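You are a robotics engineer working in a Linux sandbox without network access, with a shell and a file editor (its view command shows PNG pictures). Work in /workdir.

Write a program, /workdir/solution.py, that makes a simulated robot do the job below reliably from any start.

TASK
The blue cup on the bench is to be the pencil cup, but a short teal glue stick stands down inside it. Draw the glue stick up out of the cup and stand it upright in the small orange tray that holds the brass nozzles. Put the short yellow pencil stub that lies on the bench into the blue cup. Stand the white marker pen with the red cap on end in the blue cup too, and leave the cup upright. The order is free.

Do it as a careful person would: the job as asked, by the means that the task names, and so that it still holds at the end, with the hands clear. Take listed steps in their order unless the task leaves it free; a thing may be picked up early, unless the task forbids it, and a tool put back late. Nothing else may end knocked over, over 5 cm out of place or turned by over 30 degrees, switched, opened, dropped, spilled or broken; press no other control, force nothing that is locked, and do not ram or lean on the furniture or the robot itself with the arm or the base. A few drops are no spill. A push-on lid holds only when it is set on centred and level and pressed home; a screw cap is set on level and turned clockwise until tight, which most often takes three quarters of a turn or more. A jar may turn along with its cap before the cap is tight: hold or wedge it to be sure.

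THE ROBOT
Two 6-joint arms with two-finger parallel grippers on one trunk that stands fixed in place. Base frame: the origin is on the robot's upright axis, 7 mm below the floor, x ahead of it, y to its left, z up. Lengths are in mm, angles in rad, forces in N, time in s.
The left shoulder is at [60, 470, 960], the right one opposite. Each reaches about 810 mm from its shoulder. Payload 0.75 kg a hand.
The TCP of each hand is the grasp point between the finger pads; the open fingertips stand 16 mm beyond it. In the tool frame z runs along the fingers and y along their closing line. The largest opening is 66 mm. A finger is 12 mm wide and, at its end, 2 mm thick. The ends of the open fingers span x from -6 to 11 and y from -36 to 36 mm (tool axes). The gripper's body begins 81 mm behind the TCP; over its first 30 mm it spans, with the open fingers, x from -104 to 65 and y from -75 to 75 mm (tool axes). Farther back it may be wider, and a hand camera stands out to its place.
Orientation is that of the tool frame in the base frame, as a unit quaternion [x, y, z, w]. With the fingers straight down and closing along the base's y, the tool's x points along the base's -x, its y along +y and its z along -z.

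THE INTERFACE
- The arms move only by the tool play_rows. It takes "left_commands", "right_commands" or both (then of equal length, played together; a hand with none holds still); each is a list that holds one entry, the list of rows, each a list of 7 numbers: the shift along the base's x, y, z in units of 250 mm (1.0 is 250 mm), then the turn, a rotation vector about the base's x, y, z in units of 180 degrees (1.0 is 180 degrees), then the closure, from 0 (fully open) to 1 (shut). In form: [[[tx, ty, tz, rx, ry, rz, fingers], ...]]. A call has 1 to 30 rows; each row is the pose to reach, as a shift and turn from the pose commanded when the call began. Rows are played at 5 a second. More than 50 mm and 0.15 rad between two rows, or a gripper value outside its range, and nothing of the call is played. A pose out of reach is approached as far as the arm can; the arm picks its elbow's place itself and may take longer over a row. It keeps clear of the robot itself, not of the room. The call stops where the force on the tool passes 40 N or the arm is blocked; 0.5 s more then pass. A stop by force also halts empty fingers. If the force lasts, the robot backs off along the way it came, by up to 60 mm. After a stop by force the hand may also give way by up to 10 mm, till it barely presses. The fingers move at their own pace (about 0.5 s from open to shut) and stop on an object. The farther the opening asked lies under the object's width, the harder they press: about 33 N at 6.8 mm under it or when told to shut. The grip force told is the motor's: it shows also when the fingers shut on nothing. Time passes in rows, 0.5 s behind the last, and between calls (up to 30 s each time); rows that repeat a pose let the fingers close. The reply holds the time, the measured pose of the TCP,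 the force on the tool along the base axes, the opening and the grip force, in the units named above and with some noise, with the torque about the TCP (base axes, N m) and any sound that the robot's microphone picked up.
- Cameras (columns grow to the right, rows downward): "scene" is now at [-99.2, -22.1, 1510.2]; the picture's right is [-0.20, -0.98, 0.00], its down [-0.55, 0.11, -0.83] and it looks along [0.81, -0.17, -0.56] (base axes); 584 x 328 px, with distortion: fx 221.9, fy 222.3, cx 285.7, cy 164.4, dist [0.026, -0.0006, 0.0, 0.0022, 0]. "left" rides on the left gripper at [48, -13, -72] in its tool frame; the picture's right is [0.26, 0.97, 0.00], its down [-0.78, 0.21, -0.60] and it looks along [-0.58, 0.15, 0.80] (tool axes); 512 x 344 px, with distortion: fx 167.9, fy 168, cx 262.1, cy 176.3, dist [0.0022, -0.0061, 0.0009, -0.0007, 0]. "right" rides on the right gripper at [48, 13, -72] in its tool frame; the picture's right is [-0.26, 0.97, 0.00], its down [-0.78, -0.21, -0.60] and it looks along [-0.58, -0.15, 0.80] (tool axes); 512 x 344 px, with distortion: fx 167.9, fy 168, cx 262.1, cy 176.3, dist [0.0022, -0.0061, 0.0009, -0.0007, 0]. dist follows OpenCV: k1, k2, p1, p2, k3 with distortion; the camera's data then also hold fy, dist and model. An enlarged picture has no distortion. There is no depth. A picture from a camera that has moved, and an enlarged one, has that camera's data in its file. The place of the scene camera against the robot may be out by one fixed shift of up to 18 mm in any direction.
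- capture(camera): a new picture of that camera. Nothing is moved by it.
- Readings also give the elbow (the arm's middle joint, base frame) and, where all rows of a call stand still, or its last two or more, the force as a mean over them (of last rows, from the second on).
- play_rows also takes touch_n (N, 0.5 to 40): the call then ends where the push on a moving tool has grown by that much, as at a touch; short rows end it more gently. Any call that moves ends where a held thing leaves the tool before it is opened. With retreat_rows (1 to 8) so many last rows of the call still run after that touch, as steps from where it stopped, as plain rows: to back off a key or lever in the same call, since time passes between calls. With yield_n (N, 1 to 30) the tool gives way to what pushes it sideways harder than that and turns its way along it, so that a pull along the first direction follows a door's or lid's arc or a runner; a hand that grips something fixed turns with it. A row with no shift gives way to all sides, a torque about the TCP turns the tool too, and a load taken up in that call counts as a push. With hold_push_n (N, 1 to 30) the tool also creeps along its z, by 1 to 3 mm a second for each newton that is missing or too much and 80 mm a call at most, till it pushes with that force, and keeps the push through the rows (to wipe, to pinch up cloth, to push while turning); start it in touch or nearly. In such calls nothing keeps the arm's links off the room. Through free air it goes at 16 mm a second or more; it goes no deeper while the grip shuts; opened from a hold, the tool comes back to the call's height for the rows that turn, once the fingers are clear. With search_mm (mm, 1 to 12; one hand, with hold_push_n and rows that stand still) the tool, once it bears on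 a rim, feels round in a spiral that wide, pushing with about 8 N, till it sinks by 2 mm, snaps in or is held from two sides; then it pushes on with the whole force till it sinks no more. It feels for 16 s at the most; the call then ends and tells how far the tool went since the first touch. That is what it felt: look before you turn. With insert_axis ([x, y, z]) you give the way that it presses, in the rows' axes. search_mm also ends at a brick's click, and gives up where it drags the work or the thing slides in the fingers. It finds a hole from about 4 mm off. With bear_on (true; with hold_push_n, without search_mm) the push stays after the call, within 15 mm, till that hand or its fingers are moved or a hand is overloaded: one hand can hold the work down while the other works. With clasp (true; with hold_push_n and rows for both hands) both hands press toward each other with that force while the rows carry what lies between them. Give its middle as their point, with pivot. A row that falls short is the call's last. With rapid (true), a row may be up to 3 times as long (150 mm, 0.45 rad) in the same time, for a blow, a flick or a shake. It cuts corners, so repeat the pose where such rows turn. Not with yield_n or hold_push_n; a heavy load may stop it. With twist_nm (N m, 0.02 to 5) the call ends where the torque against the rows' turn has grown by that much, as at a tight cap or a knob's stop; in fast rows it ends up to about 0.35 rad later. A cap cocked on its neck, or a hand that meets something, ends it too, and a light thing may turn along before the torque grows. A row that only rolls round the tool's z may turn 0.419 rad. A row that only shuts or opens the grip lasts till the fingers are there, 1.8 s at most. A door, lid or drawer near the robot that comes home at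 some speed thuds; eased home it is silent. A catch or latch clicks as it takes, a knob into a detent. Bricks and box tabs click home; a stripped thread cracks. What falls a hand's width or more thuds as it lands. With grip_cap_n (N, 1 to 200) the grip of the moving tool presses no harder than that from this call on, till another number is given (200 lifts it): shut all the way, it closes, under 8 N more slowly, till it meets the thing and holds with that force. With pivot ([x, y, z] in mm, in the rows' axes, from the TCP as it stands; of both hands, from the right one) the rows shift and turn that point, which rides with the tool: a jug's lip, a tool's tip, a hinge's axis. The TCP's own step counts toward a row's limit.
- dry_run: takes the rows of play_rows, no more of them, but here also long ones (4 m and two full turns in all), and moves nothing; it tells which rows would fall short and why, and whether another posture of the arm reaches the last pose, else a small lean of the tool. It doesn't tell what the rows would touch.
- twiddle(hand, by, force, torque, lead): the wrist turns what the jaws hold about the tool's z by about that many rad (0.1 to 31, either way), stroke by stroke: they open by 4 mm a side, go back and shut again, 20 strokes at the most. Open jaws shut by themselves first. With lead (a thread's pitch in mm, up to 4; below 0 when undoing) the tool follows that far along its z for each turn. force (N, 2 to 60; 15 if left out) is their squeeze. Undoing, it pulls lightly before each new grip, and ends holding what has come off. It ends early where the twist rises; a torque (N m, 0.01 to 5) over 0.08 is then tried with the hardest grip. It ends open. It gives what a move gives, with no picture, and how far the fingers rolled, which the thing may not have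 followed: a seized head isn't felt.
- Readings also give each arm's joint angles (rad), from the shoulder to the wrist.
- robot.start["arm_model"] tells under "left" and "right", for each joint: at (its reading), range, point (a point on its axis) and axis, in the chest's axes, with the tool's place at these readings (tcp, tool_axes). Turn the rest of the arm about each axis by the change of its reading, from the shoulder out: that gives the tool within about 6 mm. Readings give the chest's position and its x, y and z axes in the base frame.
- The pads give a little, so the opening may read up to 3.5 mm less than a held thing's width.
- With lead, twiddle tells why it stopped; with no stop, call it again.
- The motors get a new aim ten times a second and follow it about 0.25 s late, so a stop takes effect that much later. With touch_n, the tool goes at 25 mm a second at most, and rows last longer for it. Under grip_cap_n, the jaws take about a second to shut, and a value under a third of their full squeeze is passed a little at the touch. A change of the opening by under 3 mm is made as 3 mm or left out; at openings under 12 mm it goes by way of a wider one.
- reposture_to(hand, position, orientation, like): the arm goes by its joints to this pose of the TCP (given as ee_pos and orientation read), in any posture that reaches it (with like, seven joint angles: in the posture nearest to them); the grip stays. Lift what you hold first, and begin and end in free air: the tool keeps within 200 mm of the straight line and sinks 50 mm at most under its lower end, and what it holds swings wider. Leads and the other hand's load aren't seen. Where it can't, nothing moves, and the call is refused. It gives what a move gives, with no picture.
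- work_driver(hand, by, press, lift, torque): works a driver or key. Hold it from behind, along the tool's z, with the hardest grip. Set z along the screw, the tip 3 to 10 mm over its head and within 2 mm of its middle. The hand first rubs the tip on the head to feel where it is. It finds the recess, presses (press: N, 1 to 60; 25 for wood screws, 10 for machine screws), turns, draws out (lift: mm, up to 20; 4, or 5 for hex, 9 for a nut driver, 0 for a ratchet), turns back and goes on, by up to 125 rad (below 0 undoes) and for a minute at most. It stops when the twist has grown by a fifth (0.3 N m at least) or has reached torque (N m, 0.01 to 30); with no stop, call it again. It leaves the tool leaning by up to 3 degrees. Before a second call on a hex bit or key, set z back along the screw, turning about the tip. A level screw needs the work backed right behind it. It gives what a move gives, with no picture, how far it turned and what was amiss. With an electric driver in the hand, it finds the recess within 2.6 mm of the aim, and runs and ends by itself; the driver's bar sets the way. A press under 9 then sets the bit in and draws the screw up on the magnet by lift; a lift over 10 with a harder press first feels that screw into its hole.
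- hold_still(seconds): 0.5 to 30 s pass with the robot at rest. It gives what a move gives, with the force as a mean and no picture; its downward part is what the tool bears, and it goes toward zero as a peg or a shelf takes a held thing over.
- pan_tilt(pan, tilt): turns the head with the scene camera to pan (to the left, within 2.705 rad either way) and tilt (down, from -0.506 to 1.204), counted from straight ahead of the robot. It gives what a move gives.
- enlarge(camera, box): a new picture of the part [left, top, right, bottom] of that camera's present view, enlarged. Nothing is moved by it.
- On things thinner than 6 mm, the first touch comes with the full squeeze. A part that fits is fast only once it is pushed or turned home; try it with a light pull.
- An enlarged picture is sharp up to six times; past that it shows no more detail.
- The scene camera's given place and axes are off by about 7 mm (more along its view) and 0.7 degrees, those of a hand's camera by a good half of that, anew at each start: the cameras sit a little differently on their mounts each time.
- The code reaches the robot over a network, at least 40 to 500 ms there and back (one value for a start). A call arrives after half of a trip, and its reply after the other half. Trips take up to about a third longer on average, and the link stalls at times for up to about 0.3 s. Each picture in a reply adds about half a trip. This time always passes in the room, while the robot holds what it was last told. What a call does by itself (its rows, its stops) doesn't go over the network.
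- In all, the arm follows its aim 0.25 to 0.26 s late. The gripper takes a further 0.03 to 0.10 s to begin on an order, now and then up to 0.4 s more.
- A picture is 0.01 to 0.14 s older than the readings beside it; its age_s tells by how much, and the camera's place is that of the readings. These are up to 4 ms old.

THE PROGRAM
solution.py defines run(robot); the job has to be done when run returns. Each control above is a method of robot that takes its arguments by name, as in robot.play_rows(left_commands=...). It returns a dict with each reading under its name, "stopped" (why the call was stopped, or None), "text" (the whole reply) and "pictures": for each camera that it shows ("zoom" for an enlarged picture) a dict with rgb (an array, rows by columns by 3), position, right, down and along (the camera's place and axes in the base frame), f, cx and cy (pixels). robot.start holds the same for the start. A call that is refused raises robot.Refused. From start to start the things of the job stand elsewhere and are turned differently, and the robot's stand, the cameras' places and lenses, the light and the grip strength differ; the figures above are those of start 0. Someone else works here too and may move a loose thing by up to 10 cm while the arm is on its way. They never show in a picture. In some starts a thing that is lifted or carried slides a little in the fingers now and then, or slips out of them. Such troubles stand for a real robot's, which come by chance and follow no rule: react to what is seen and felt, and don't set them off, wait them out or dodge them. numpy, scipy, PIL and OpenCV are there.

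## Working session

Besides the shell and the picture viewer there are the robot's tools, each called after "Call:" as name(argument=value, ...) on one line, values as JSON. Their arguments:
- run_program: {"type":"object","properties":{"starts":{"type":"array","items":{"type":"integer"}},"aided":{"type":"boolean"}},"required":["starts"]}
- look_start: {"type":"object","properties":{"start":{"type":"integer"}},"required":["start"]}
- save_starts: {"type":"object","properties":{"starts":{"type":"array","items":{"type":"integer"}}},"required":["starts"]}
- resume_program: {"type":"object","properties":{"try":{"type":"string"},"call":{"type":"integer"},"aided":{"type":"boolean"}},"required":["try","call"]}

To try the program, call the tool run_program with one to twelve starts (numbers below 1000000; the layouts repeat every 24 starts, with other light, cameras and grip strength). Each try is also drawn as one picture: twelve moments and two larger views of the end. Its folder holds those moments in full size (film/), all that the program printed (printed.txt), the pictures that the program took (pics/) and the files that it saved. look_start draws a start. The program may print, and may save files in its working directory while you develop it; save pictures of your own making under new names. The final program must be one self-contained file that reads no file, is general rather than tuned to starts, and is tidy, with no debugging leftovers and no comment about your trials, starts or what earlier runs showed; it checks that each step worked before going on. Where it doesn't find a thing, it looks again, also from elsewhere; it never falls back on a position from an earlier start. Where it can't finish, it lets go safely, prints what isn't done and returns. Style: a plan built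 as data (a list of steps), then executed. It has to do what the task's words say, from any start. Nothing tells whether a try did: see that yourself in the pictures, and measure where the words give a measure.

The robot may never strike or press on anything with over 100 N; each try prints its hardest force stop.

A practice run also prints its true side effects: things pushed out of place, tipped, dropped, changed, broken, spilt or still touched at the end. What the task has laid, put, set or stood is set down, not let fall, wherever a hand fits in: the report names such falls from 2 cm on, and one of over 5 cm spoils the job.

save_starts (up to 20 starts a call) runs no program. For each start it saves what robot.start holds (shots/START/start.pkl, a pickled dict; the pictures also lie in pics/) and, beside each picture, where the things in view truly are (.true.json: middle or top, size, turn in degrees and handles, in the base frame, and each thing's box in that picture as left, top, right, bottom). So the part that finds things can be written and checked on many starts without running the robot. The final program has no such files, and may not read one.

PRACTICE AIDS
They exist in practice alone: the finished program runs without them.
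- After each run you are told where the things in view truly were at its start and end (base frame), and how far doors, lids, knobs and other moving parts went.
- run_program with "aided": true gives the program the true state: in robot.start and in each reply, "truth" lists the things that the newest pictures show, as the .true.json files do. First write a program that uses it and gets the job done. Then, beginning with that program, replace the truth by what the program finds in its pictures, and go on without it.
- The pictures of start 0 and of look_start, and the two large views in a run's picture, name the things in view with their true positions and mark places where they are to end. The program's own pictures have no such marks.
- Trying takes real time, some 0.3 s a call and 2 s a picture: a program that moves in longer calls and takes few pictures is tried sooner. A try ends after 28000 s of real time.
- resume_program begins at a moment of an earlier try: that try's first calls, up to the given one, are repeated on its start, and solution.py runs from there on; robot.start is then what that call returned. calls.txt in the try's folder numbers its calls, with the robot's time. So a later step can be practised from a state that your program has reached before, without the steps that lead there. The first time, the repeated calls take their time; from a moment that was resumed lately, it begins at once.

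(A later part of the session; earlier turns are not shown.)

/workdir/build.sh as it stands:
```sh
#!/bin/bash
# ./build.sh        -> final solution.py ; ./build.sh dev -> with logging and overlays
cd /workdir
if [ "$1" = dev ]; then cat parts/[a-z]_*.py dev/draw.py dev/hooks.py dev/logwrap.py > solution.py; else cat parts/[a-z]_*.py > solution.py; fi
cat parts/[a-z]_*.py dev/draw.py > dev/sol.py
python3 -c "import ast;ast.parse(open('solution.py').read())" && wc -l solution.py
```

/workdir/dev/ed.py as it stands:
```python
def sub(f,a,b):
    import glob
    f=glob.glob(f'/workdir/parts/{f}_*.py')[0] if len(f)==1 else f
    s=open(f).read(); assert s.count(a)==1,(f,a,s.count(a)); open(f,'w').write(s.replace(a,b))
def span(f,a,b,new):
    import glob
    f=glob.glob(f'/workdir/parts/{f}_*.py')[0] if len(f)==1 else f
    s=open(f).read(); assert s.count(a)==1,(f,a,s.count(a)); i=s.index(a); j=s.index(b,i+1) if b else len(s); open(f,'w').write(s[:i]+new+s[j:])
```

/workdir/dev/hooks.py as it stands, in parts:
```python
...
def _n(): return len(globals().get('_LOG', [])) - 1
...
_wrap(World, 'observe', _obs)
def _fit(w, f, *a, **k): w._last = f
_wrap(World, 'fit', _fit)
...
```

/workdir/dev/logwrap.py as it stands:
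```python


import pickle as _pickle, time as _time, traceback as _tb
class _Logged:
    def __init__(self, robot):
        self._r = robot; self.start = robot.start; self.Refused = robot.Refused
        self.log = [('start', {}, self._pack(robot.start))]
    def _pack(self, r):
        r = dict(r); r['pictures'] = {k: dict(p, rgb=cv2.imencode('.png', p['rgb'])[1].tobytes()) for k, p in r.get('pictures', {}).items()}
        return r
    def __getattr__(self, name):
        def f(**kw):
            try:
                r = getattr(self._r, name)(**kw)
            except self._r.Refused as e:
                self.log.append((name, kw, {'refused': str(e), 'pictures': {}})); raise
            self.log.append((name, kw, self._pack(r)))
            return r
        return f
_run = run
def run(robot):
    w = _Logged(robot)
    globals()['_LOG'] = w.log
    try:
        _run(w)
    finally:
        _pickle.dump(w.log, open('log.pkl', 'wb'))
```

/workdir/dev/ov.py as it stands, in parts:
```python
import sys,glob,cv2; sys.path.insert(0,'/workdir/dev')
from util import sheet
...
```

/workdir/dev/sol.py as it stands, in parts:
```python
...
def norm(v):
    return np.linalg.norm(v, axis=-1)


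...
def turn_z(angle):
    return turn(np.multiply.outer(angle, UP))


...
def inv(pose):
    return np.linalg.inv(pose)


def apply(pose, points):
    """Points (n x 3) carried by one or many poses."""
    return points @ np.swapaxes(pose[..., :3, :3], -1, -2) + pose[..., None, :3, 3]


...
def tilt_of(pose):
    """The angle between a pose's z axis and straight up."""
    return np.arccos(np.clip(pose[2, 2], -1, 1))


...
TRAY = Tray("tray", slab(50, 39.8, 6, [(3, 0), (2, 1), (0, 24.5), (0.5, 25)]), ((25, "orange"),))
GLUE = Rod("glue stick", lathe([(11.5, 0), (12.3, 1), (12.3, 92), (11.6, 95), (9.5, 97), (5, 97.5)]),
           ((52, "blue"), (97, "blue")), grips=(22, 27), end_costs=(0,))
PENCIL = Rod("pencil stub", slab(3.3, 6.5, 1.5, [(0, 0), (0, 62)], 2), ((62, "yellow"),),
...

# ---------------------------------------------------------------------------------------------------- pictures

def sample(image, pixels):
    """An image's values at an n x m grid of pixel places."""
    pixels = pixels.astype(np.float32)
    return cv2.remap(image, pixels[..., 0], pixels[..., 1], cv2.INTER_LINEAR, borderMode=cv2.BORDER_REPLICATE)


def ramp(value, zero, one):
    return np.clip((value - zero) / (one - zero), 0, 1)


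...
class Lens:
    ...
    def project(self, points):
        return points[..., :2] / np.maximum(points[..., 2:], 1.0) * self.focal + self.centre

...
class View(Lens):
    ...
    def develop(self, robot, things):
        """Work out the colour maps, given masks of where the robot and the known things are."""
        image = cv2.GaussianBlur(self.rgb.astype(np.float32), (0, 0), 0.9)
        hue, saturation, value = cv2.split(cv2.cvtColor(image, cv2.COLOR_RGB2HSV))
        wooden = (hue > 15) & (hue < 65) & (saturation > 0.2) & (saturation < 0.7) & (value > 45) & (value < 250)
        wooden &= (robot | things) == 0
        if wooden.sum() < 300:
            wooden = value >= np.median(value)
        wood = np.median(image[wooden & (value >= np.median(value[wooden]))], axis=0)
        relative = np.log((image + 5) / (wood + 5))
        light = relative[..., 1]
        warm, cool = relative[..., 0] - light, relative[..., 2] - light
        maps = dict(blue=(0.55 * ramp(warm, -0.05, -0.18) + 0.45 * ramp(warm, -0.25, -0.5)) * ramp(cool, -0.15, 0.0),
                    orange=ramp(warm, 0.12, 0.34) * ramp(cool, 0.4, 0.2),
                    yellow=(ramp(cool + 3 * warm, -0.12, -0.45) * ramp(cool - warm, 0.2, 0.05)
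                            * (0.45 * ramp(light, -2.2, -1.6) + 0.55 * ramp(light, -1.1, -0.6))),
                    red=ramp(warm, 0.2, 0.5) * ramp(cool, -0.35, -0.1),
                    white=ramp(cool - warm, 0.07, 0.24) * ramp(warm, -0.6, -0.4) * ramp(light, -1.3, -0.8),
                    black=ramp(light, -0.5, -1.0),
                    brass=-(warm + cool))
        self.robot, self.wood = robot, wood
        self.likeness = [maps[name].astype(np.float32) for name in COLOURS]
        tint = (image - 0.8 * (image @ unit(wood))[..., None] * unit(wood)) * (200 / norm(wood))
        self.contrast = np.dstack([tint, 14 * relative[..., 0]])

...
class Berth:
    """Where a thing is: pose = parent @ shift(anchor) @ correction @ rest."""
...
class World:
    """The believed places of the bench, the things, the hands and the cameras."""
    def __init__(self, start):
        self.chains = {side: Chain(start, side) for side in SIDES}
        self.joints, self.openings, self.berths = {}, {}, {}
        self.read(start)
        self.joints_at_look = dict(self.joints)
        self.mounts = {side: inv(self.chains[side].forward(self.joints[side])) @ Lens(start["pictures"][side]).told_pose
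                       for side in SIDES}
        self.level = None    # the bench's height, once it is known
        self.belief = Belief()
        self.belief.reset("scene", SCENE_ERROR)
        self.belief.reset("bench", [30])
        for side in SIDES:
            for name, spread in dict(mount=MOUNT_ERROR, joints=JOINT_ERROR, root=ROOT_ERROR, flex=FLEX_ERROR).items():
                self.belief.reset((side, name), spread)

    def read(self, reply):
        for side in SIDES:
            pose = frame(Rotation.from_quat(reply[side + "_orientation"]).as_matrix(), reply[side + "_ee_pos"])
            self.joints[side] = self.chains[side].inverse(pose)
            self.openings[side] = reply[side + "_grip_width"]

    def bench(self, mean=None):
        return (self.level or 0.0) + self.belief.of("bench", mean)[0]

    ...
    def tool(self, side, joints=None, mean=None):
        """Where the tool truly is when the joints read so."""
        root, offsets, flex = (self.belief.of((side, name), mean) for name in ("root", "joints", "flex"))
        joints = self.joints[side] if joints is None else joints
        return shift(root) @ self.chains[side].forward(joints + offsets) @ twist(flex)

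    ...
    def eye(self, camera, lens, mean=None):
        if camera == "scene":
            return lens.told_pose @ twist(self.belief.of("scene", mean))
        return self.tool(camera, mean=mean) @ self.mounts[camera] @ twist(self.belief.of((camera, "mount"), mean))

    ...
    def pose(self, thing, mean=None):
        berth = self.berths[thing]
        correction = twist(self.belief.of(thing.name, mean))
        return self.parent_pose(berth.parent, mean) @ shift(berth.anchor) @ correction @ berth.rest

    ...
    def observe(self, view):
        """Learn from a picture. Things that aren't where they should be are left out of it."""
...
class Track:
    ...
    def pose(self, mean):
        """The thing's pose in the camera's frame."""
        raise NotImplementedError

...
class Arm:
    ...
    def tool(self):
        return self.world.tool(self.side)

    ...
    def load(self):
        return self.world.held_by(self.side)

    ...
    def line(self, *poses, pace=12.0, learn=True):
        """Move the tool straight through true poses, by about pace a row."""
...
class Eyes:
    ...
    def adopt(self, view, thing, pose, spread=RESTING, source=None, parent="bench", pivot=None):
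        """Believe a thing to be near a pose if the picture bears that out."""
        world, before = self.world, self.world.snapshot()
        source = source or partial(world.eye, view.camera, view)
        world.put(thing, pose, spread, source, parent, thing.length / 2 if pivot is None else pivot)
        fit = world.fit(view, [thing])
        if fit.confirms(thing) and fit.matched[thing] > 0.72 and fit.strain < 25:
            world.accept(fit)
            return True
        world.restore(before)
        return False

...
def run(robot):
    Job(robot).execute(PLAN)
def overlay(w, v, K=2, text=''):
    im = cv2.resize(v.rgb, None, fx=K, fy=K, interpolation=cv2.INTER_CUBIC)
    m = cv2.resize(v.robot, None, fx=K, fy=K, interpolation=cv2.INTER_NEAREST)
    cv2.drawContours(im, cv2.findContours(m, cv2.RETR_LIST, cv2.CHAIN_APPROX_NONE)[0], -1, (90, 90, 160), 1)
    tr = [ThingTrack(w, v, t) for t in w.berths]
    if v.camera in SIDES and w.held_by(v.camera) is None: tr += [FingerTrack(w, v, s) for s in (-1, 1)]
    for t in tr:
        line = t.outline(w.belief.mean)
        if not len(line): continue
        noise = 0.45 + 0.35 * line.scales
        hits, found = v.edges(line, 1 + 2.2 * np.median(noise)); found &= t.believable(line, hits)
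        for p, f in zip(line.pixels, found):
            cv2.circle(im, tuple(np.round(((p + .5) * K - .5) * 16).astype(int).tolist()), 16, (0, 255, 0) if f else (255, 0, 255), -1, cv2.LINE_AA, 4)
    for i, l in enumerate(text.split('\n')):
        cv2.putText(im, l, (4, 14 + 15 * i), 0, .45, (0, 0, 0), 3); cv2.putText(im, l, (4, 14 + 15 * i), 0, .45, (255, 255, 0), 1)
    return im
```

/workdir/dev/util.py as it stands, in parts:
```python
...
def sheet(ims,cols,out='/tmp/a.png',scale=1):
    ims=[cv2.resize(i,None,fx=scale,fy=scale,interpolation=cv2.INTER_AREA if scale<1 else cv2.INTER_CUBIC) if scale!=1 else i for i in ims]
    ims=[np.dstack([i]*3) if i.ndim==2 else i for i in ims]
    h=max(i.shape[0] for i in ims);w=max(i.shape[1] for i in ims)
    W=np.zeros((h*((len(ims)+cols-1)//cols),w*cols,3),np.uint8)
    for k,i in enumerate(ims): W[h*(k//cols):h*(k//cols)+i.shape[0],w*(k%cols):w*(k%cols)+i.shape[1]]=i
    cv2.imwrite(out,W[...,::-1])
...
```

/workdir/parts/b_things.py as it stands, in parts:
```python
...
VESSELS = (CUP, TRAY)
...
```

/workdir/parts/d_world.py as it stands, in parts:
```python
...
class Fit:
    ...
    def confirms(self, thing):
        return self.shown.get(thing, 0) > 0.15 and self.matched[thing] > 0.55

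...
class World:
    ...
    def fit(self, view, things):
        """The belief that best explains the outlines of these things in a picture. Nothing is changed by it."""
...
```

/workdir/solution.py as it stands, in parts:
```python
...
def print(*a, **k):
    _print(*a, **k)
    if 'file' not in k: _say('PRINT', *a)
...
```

View /tmp/a.png

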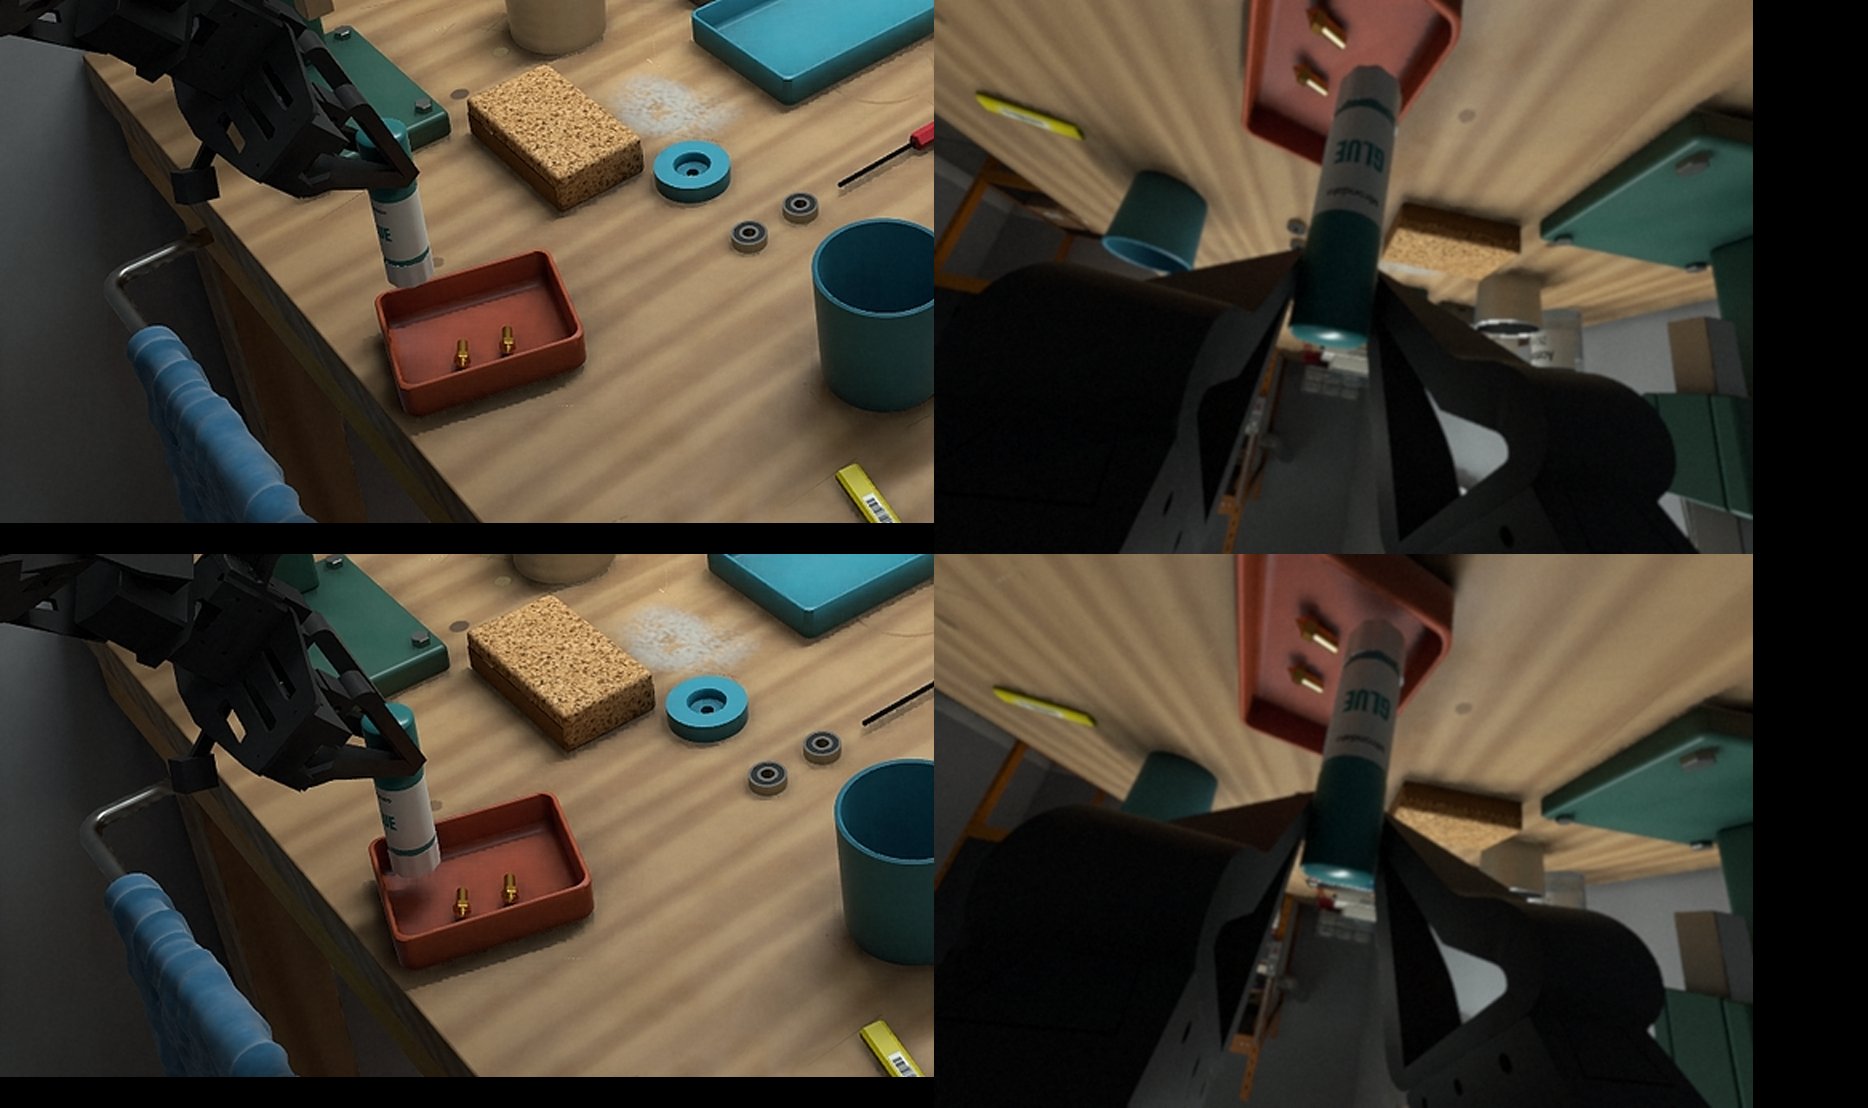

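```bash
cd /workdir; cat > dev/replay.py <<'E'
"""states(run) -> {call: state}; world_at(state) -> World of the current dev/sol.py"""
import sys, os, glob, pickle, copy, types, io, contextlib
sys.path.insert(0,'/workdir/dev')
from util import *
def rundir(s): return sorted(glob.glob(f'/workdir/runs/*{s}'))[-1]
class Done(BaseException): pass
class Replay:
    class Refused(Exception): pass
    def __init__(s,L): s.L=L; s.i=0; s.start=L[0][2]
    def __getattr__(s,name):
        def f(**kw):
            s.i+=1
            if s.i>=len(s.L) or s.L[s.i][0]!=name: raise Done()
            if 'refused' in s.L[s.i][2]: raise s.Refused(s.L[s.i][2]['refused'])
            return s.L[s.i][2]
        return f
def pack(w):
    return copy.deepcopy(dict(joints=w.joints,openings=w.openings,joints_at_look=w.joints_at_look,level=w.level,belief=vars(w.belief),berths={t.name:vars(b) for t,b in w.berths.items()}))
def states(d):
    if os.path.exists(d+'/states.pkl'): return pickle.load(open(d+'/states.pkl','rb'))
    src=open(d+'/solution.py').read(); src=src[:src.index('def overlay(')]
    m=types.ModuleType('old'); sys.modules['old']=m; exec(src,m.__dict__)
    R=Replay(load(d)); S={}; old=m.World.view
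    def view(w,*a): S[R.i]=pack(w); return old(w,*a)
    m.World.view=view
    try:
        with contextlib.redirect_stdout(io.StringIO()): m.run(R)
    except Done: pass
    pickle.dump(S,open(d+'/states.pkl','wb')); return S
def world_at(L,S,n):
    import sol
    w=sol.World(L[0][2]); s=copy.deepcopy(S[n])
    for k in ('joints','openings','joints_at_look','level'): setattr(w,k,s[k])
    vars(w.belief).update(s['belief'])
    T={t.name:t for t in (sol.CUP,sol.TRAY,sol.GLUE,sol.PENCIL,sol.MARKER)}
    w.berths={T[k]:sol.Berth(**b) for k,b in s['berths'].items()}
    return w,w.view(L[n][1]['camera'],list(L[n][2]['pictures'].values())[0])
E
./build.sh dev; cat > /tmp/v.py <<'E'
import sys; sys.path.insert(0,'/workdir/dev')
from replay import *
from sol import *
d=rundir('010_start4'); L=load(d); S=states(d)
w0,v=world_at(L,S,42); hold=inv(w0.tool('left'))@w0.pose(GLUE)
ims=[]
for n in (42,43,45,46):
    w,v=world_at(L,S,n)
    P=w.tool('left')@hold; print(P[:3,3],np.degrees(tilt_of(P)))
    C=inv(w.eye(v.camera,v))@P; e=inv(C)[:3,3]; a0=np.arctan2(e[1],e[0])
    z=np.arange(-15,110,.2)[::-1]; y=np.arange(-20,20,.2)
    Y,Z=np.meshgrid(y,z); X=np.sqrt(np.maximum(12.3**2-Y**2,0))
    pts=np.stack([X,Y,Z],-1)@turn_z(a0).T
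    im=sample(v.rgb,v.project(apply(C,pts.reshape(-1,3))).reshape(*Y.shape,2))
    im=np.clip(im*1.8,0,255).astype(np.uint8)
    for h in range(-10,110,10):
        r=int(np.argmin(abs(z-h))); cv2.line(im,(0,r),(25,r),(255,255,0)); cv2.putText(im,str(h),(0,r-2),0,.35,(255,255,0))
    ims.append(im)
sheet(ims,4,scale=1.5)
E
python3 /tmp/v.py
```

```text
1488 solution.py
[522.17643131 276.37499948 910.81941871] 0.36179298522471376
[524.24467304 276.0894408  910.40136826] 0.2527319737907368
[525.66493543 281.28888031 876.28503738] 0.9618988346382112
[525.65108901 281.56112838 876.33441997] 0.9208087594118093
```

View /tmp/a.png

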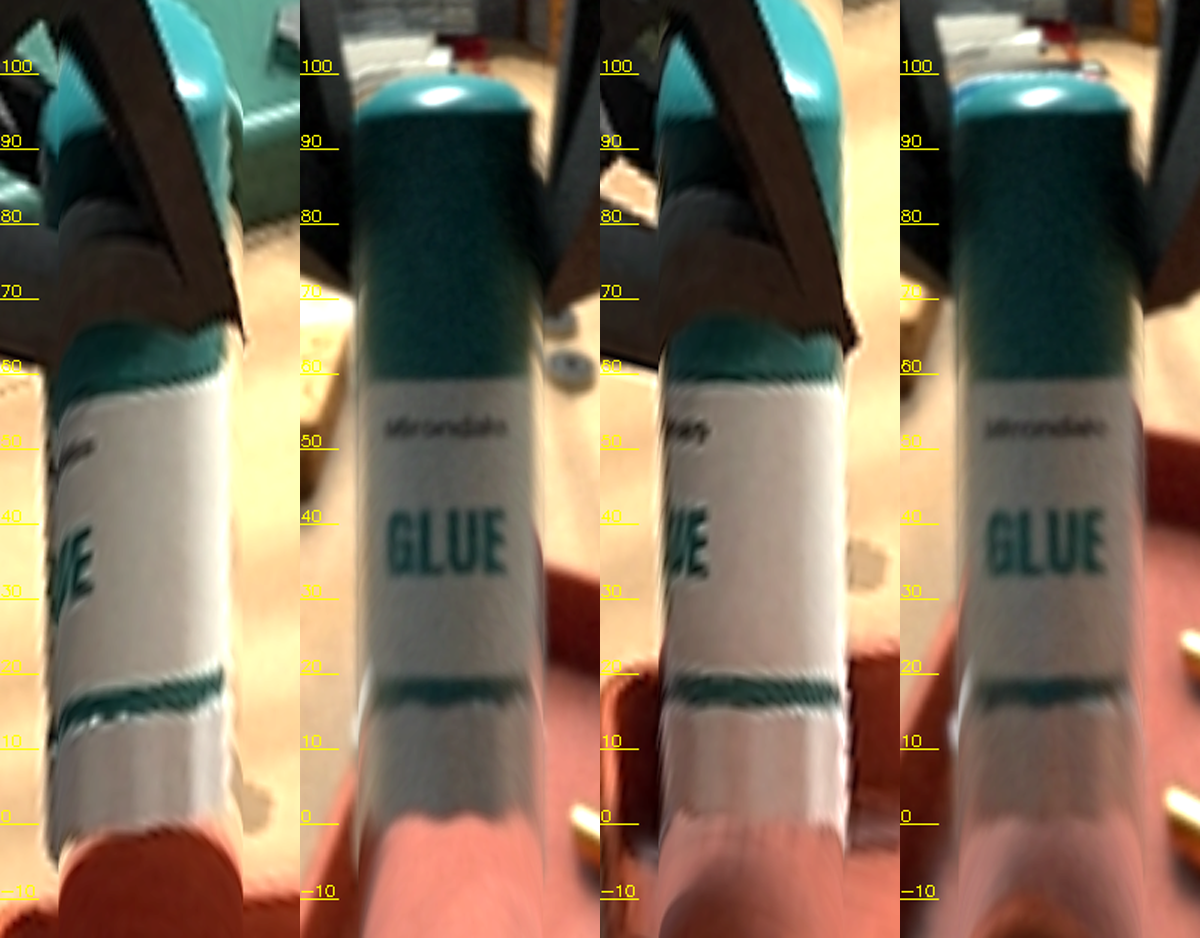

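```bash
cd /workdir; cat > /tmp/v.py <<'E'
import sys; sys.path.insert(0,'/workdir/dev')
from replay import *
from sol import *
np.set_printoptions(precision=2,suppress=True,linewidth=200)
d=rundir('010_start4'); L=load(d); S=states(d)
w0,v=world_at(L,S,42); hold=inv(w0.tool('left'))@w0.pose(GLUE)
for n in (42,43,45,46):
    w,v=world_at(L,S,n)
    P=w.tool('left')@hold
    C=inv(w.eye(v.camera,v))@P; e=inv(C)[:3,3]; a0=np.arctan2(e[1],e[0])
    print(n,v.wood)
    for z in (5,25,48):
        y=np.array([-9,0,9.]); pts=np.stack([np.sqrt(12.3**2-y**2),y,0*y+z],-1)@turn_z(a0).T
        c=sample(cv2.GaussianBlur(v.rgb.astype(np.float32),(0,0),1),v.project(apply(C,pts))[None])[0]
        r=np.log((c+5)/(v.wood+5)); print('  ',z,*[np.array([a[1],a[0]-a[1],a[2]-a[1]]) for a in r])
ims=[]
for s in ('008_start4','009_start4'):
    L=load(rundir(s))
    for i,(n,kw,r) in enumerate(L):
        if n=='enlarge' and kw['camera']!='scene':
            T={t['name']:t for t in r.get('truth',[])}
            for k in('marker pen','carpenter pencil'):
                if k in T and np.linalg.norm(np.array(T[k]['centre'])-r['pictures']['zoom']['position'])<150: ims.append(r['pictures']['zoom']['rgb']); print(s,i,k,T[k]['centre']);break
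sheet(ims[:12],4,scale=.8)
E
python3 /tmp/v.py
```

```text
42 [166.21 138.29 102.49]
   5 [-0.79 -0.09  0.2 ] [-0.52 -0.08  0.2 ] [-0.16 -0.09  0.19]
   25 [-0.76 -0.11  0.19] [-0.48 -0.11  0.2 ] [ 0.01 -0.13  0.19]
   48 [-0.84 -0.14  0.2 ] [-0.48 -0.13  0.2 ] [ 0.03 -0.13  0.18]
43 [149.75 126.03  93.68]
   5 [-0.71 -0.09  0.17] [-0.94 -0.1   0.21] [-0.65  0.03  0.17]
   25 [-0.7  -0.15  0.21] [-0.88 -0.15  0.22] [-0.59 -0.09  0.18]
   48 [-0.69 -0.17  0.2 ] [-0.9  -0.18  0.25] [-0.58 -0.12  0.18]
45 [166.42 138.75 102.78]
   5 [-1.03  0.11  0.18] [-0.65  0.07  0.18] [-0.23 -0.04  0.22]
   25 [-0.89 -0.02  0.18] [-0.6  -0.01  0.18] [-0.21 -0.1   0.21]
   48 [-0.87 -0.11  0.19] [-0.55 -0.08  0.19] [-0.16 -0.12  0.21]
46 [145.9  122.75  91.28]
   5 [-0.91  0.12  0.16] [-0.94  0.13  0.13] [-0.65  0.16  0.12]
   25 [-0.7  -0.11  0.17] [-0.83 -0.06  0.22] [-0.64  0.03  0.16]
   48 [-0.7  -0.13  0.19] [-0.88 -0.12  0.2 ] [-0.62 -0.05  0.18]
008_start4 32 carpenter pencil [420.0, 27.0, 856.0]
008_start4 104 carpenter pencil [420.0, 27.0, 856.0]
008_start4 113 carpenter pencil [537.0, 55.0, 1011.0]
008_start4 135 marker pen [624.0, -216.0, 862.0]
008_start4 151 marker pen [532.0, 38.0, 1044.0]
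009_start4 127 carpenter pencil [420.0, 27.0, 856.0]
009_start4 143 carpenter pencil [548.0, 4.0, 1002.0]
009_start4 176 carpenter pencil [541.0, 46.0, 1018.0]
009_start4 195 marker pen [624.0, -216.0, 862.0]
009_start4 208 marker pen [525.0, 30.0, 1042.0]
009_start4 221 marker pen [532.0, 52.0, 1000.0]
```

View /tmp/a.png

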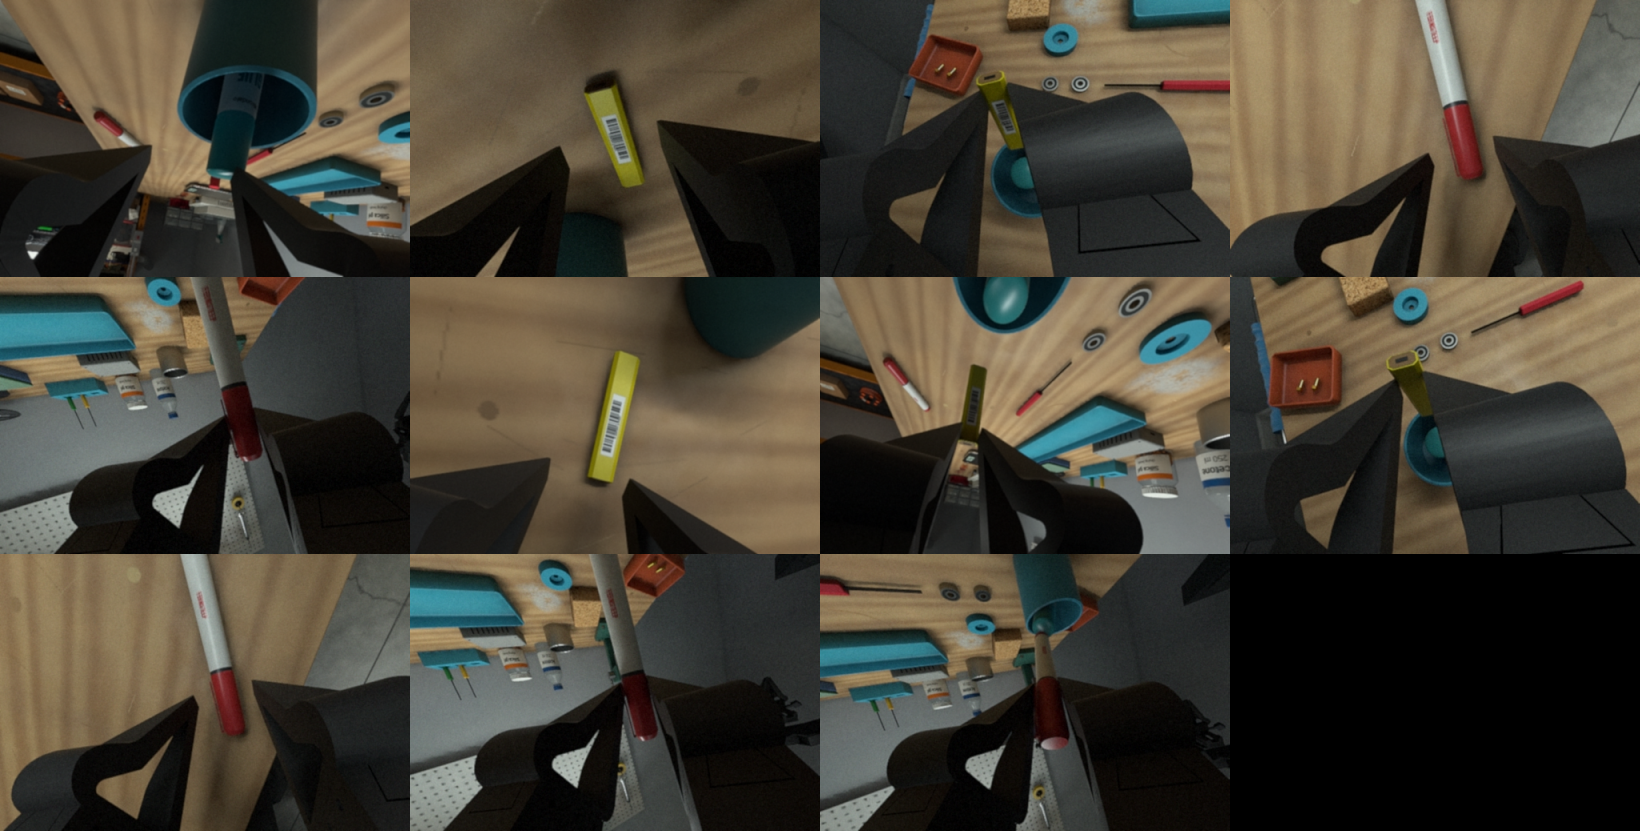

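```bash
cd /workdir; cat > /tmp/e.py <<'E'
import sys; sys.path.insert(0,'/workdir/dev')
from ed import *
sub('c','''white=ramp(cool - warm, 0.07, 0.24) * ramp(warm, -0.6, -0.4) * ramp(light, -1.3, -0.8),''',
'''white=(ramp(cool - np.minimum(warm, 0), 0.06, 0.2) * ramp(np.abs(warm + 0.1), 0.5, 0.3)
                           * ramp(light, -1.9, -1.3)),''')
sub('b','((52, "blue"), (97, "blue"))','((59, "white"), (97, "blue"))')
sub('b','(12.3, 92), (11.6, 95), (9.5, 97), (5, 97.5)','(12.3, 93), (11.6, 95.5), (9.5, 97), (5, 97.5)')
sub('/workdir/dev/hooks.py','def _fit(w','''_STATES = {}
_view = World.view
def _view2(w, *a):
    _STATES[_n()] = deepcopy(dict(joints=w.joints,openings=w.openings,joints_at_look=w.joints_at_look,level=w.level,belief=vars(w.belief),berths={t.name:vars(b) for t,b in w.berths.items()}))
    return _view(w, *a)
World.view = _view2
def _fit(w''')
sub('/workdir/dev/logwrap.py',"_pickle.dump(w.log, open('log.pkl', 'wb'))","_pickle.dump(w.log, open('log.pkl', 'wb')); _pickle.dump(_STATES, open('states.pkl', 'wb'))")
E
python3 /tmp/e.py; ./build.sh dev; cat > /tmp/v.py <<'E'
import sys; sys.path.insert(0,'/workdir/dev')
from replay import *
from sol import *
np.set_printoptions(precision=2,suppress=True,linewidth=200)
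d=rundir('010_start4'); L=load(d); S=states(d)
w,v=world_at(L,S,42); ims=[]
for n in (42,43,44,45,46):
    if n==44: w.read(L[n][2]); continue
    if n>42: v=w.view(L[n][1]['camera'],L[n][2]['pictures']['zoom'])
    f=w.observe(v); print(n,f.strain,{t.name:(round(f.shown[t],2),round(f.matched[t],2)) for t in f.shown},w.pose(GLUE)[:3,3],np.degrees(tilt_of(w.pose(GLUE))),w.bench())
    ims.append(overlay(w,v))
sheet(ims,2,scale=.7)
E
python3 /tmp/v.py
```

```text
1495 solution.py
42 0.4113266485934539 {'tray': (0.95, np.float64(1.0)), 'cup': (0.65, np.float64(1.0)), 'glue stick': (0.62, np.float64(0.97)), 'pencil stub': (0.53, np.float64(1.0))} [521.38 277.66 910.35] 0.28415851952146787 855.439160008785
43 3.9401542240154526 {'tray': (0.4, np.float64(0.92)), 'cup': (0.42, np.float64(1.0)), 'glue stick': (0.75, np.float64(0.98)), 'pencil stub': (1.0, np.float64(0.93))} [522.96 279.41 909.77] 0.08051565729526919 853.5122045214666
45 0.056024577163683004 {'tray': (0.92, np.float64(1.0)), 'cup': (0.55, np.float64(1.0)), 'glue stick': (0.6, np.float64(0.92)), 'pencil stub': (0.48, np.float64(1.0))} [525.01 280.73 876.34] 0.7772015106351813 853.5226313688405
46 1.205755706579498 {'tray': (0.53, np.float64(0.97)), 'cup': (0.15, np.float64(0.89)), 'glue stick': (0.77, np.float64(0.78)), 'pencil stub': (1.0, np.float64(0.93))} [524.89 281.39 877.25] 0.7761638935314378 854.0073412701928
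```

View /tmp/a.png

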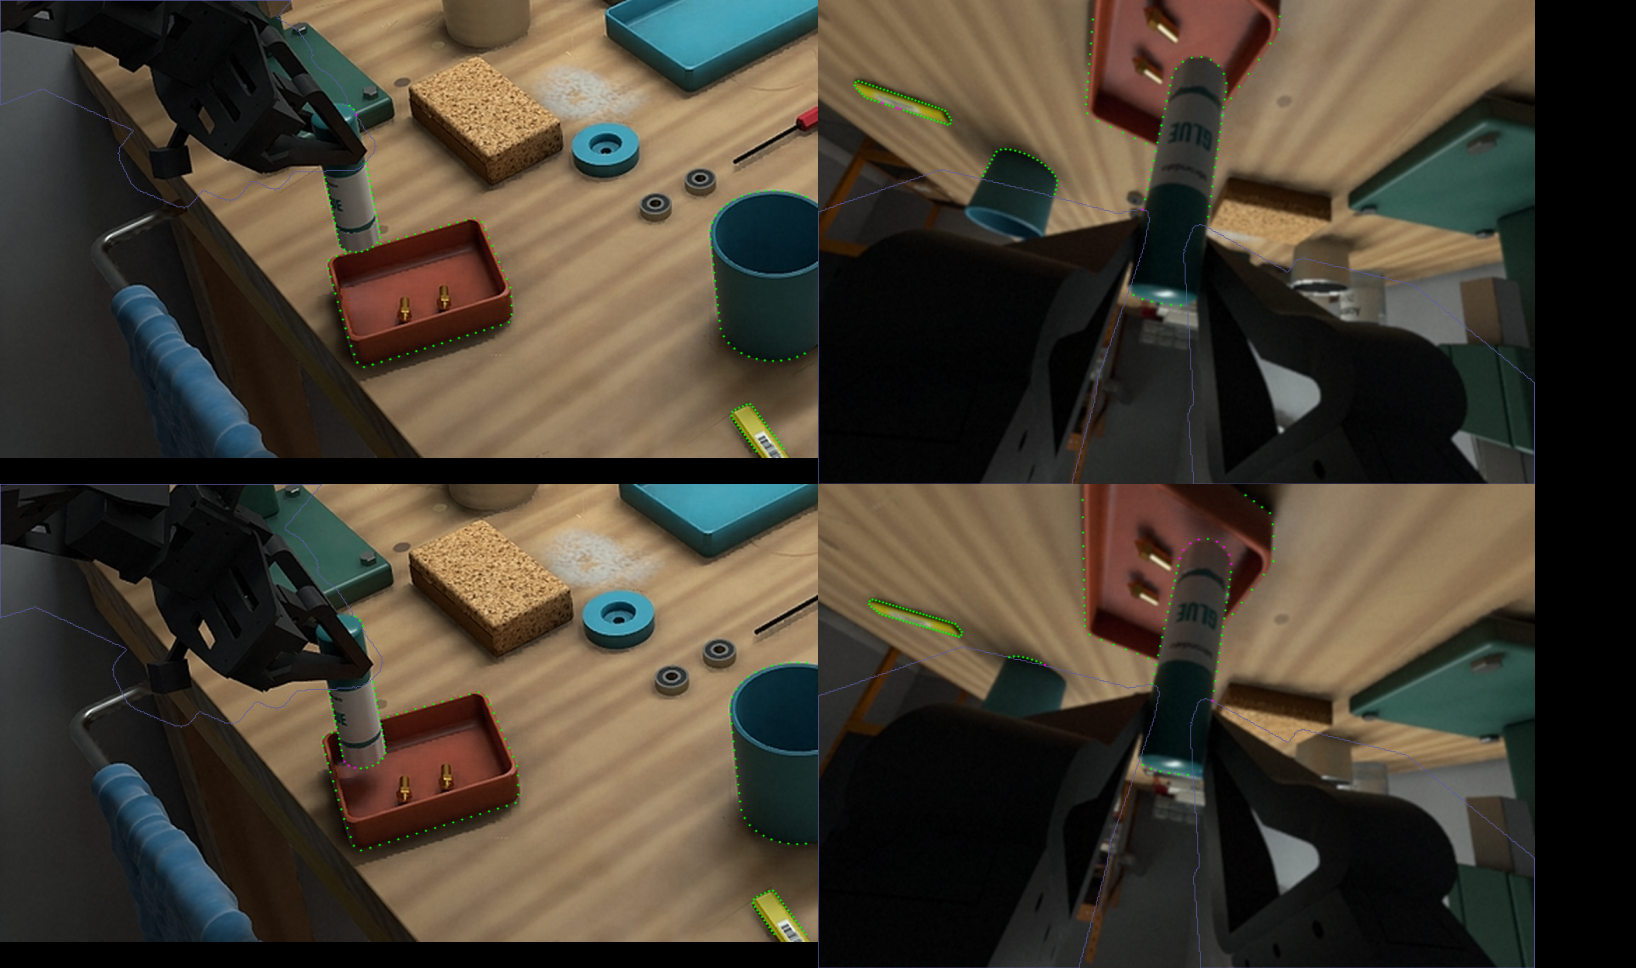

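```bash
cd /workdir; cat > /tmp/e.py <<'E'
import sys; sys.path.insert(0,'/workdir/dev')
from ed import *
sub('f','if fit.confirms(thing) and fit.matched[thing] > 0.72 and fit.strain < 25:','if fit.confirms(thing) and (thing in VESSELS or fit.matched[thing] > 0.72) and fit.strain < 25:')
E
python3 /tmp/e.py; ./build.sh dev
```

```text
1495 solution.py
```

Call:
run_program(starts=[4], aided=true)

```text
start 4: the program ran to its end; ended at 211 s after 153 calls; force stops 0; side effects: none; picture: runs/011_start4/film.png
truly, at the start (base frame, mm): glue stick middle [522.0, 30.0, 910.0], turned -134.0 degrees; screw tray top [522.0, 253.0, 856.0], turned -62.0 degrees; carpenter pencil middle [420.0, 27.0, 856.0], turned -56.0 degrees; printed cup middle [522.0, 30.0, 890.0], turned -134.0 degrees; marker pen middle [624.0, -216.0, 862.0], turned 166.0 degrees; screw tray middle [522.0, 253.0, 865.0], turned -62.0 degrees; ball bearing middle [620.0, 116.0, 856.0], turned -134.0 degrees
truly, at the end (base frame, mm): glue stick middle [525.0, 283.0, 905.0], turned -140.0 degrees; screw tray top [522.0, 253.0, 856.0], turned -62.0 degrees; carpenter pencil middle [540.0, 19.0, 892.0], turned 47.0 degrees; printed cup middle [524.0, 31.0, 890.0], turned -133.0 degrees; marker pen middle [508.0, 26.0, 918.0], turned -163.0 degrees; brass nozzle middle [510.0, 261.0, 861.0], turned -72.0 degrees; screw tray middle [522.0, 253.0, 865.0], turned -62.0 degrees; brass nozzle middle [521.0, 238.0, 861.0], turned -72.0 degrees
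truly, parts that move: press ram slides from 0 (shut) to 62 (open) mm: -0 at the start, -0 to -0 on the way, -0 at the end; press lever turns from 0 (shut) to 110 (open) degrees: -0 at the start, -0 to -0 on the way, -0 at the end
stand the glue stick in the tray: done
put the pencil stub into the cup: done
stand the marker pen in the cup: done
```

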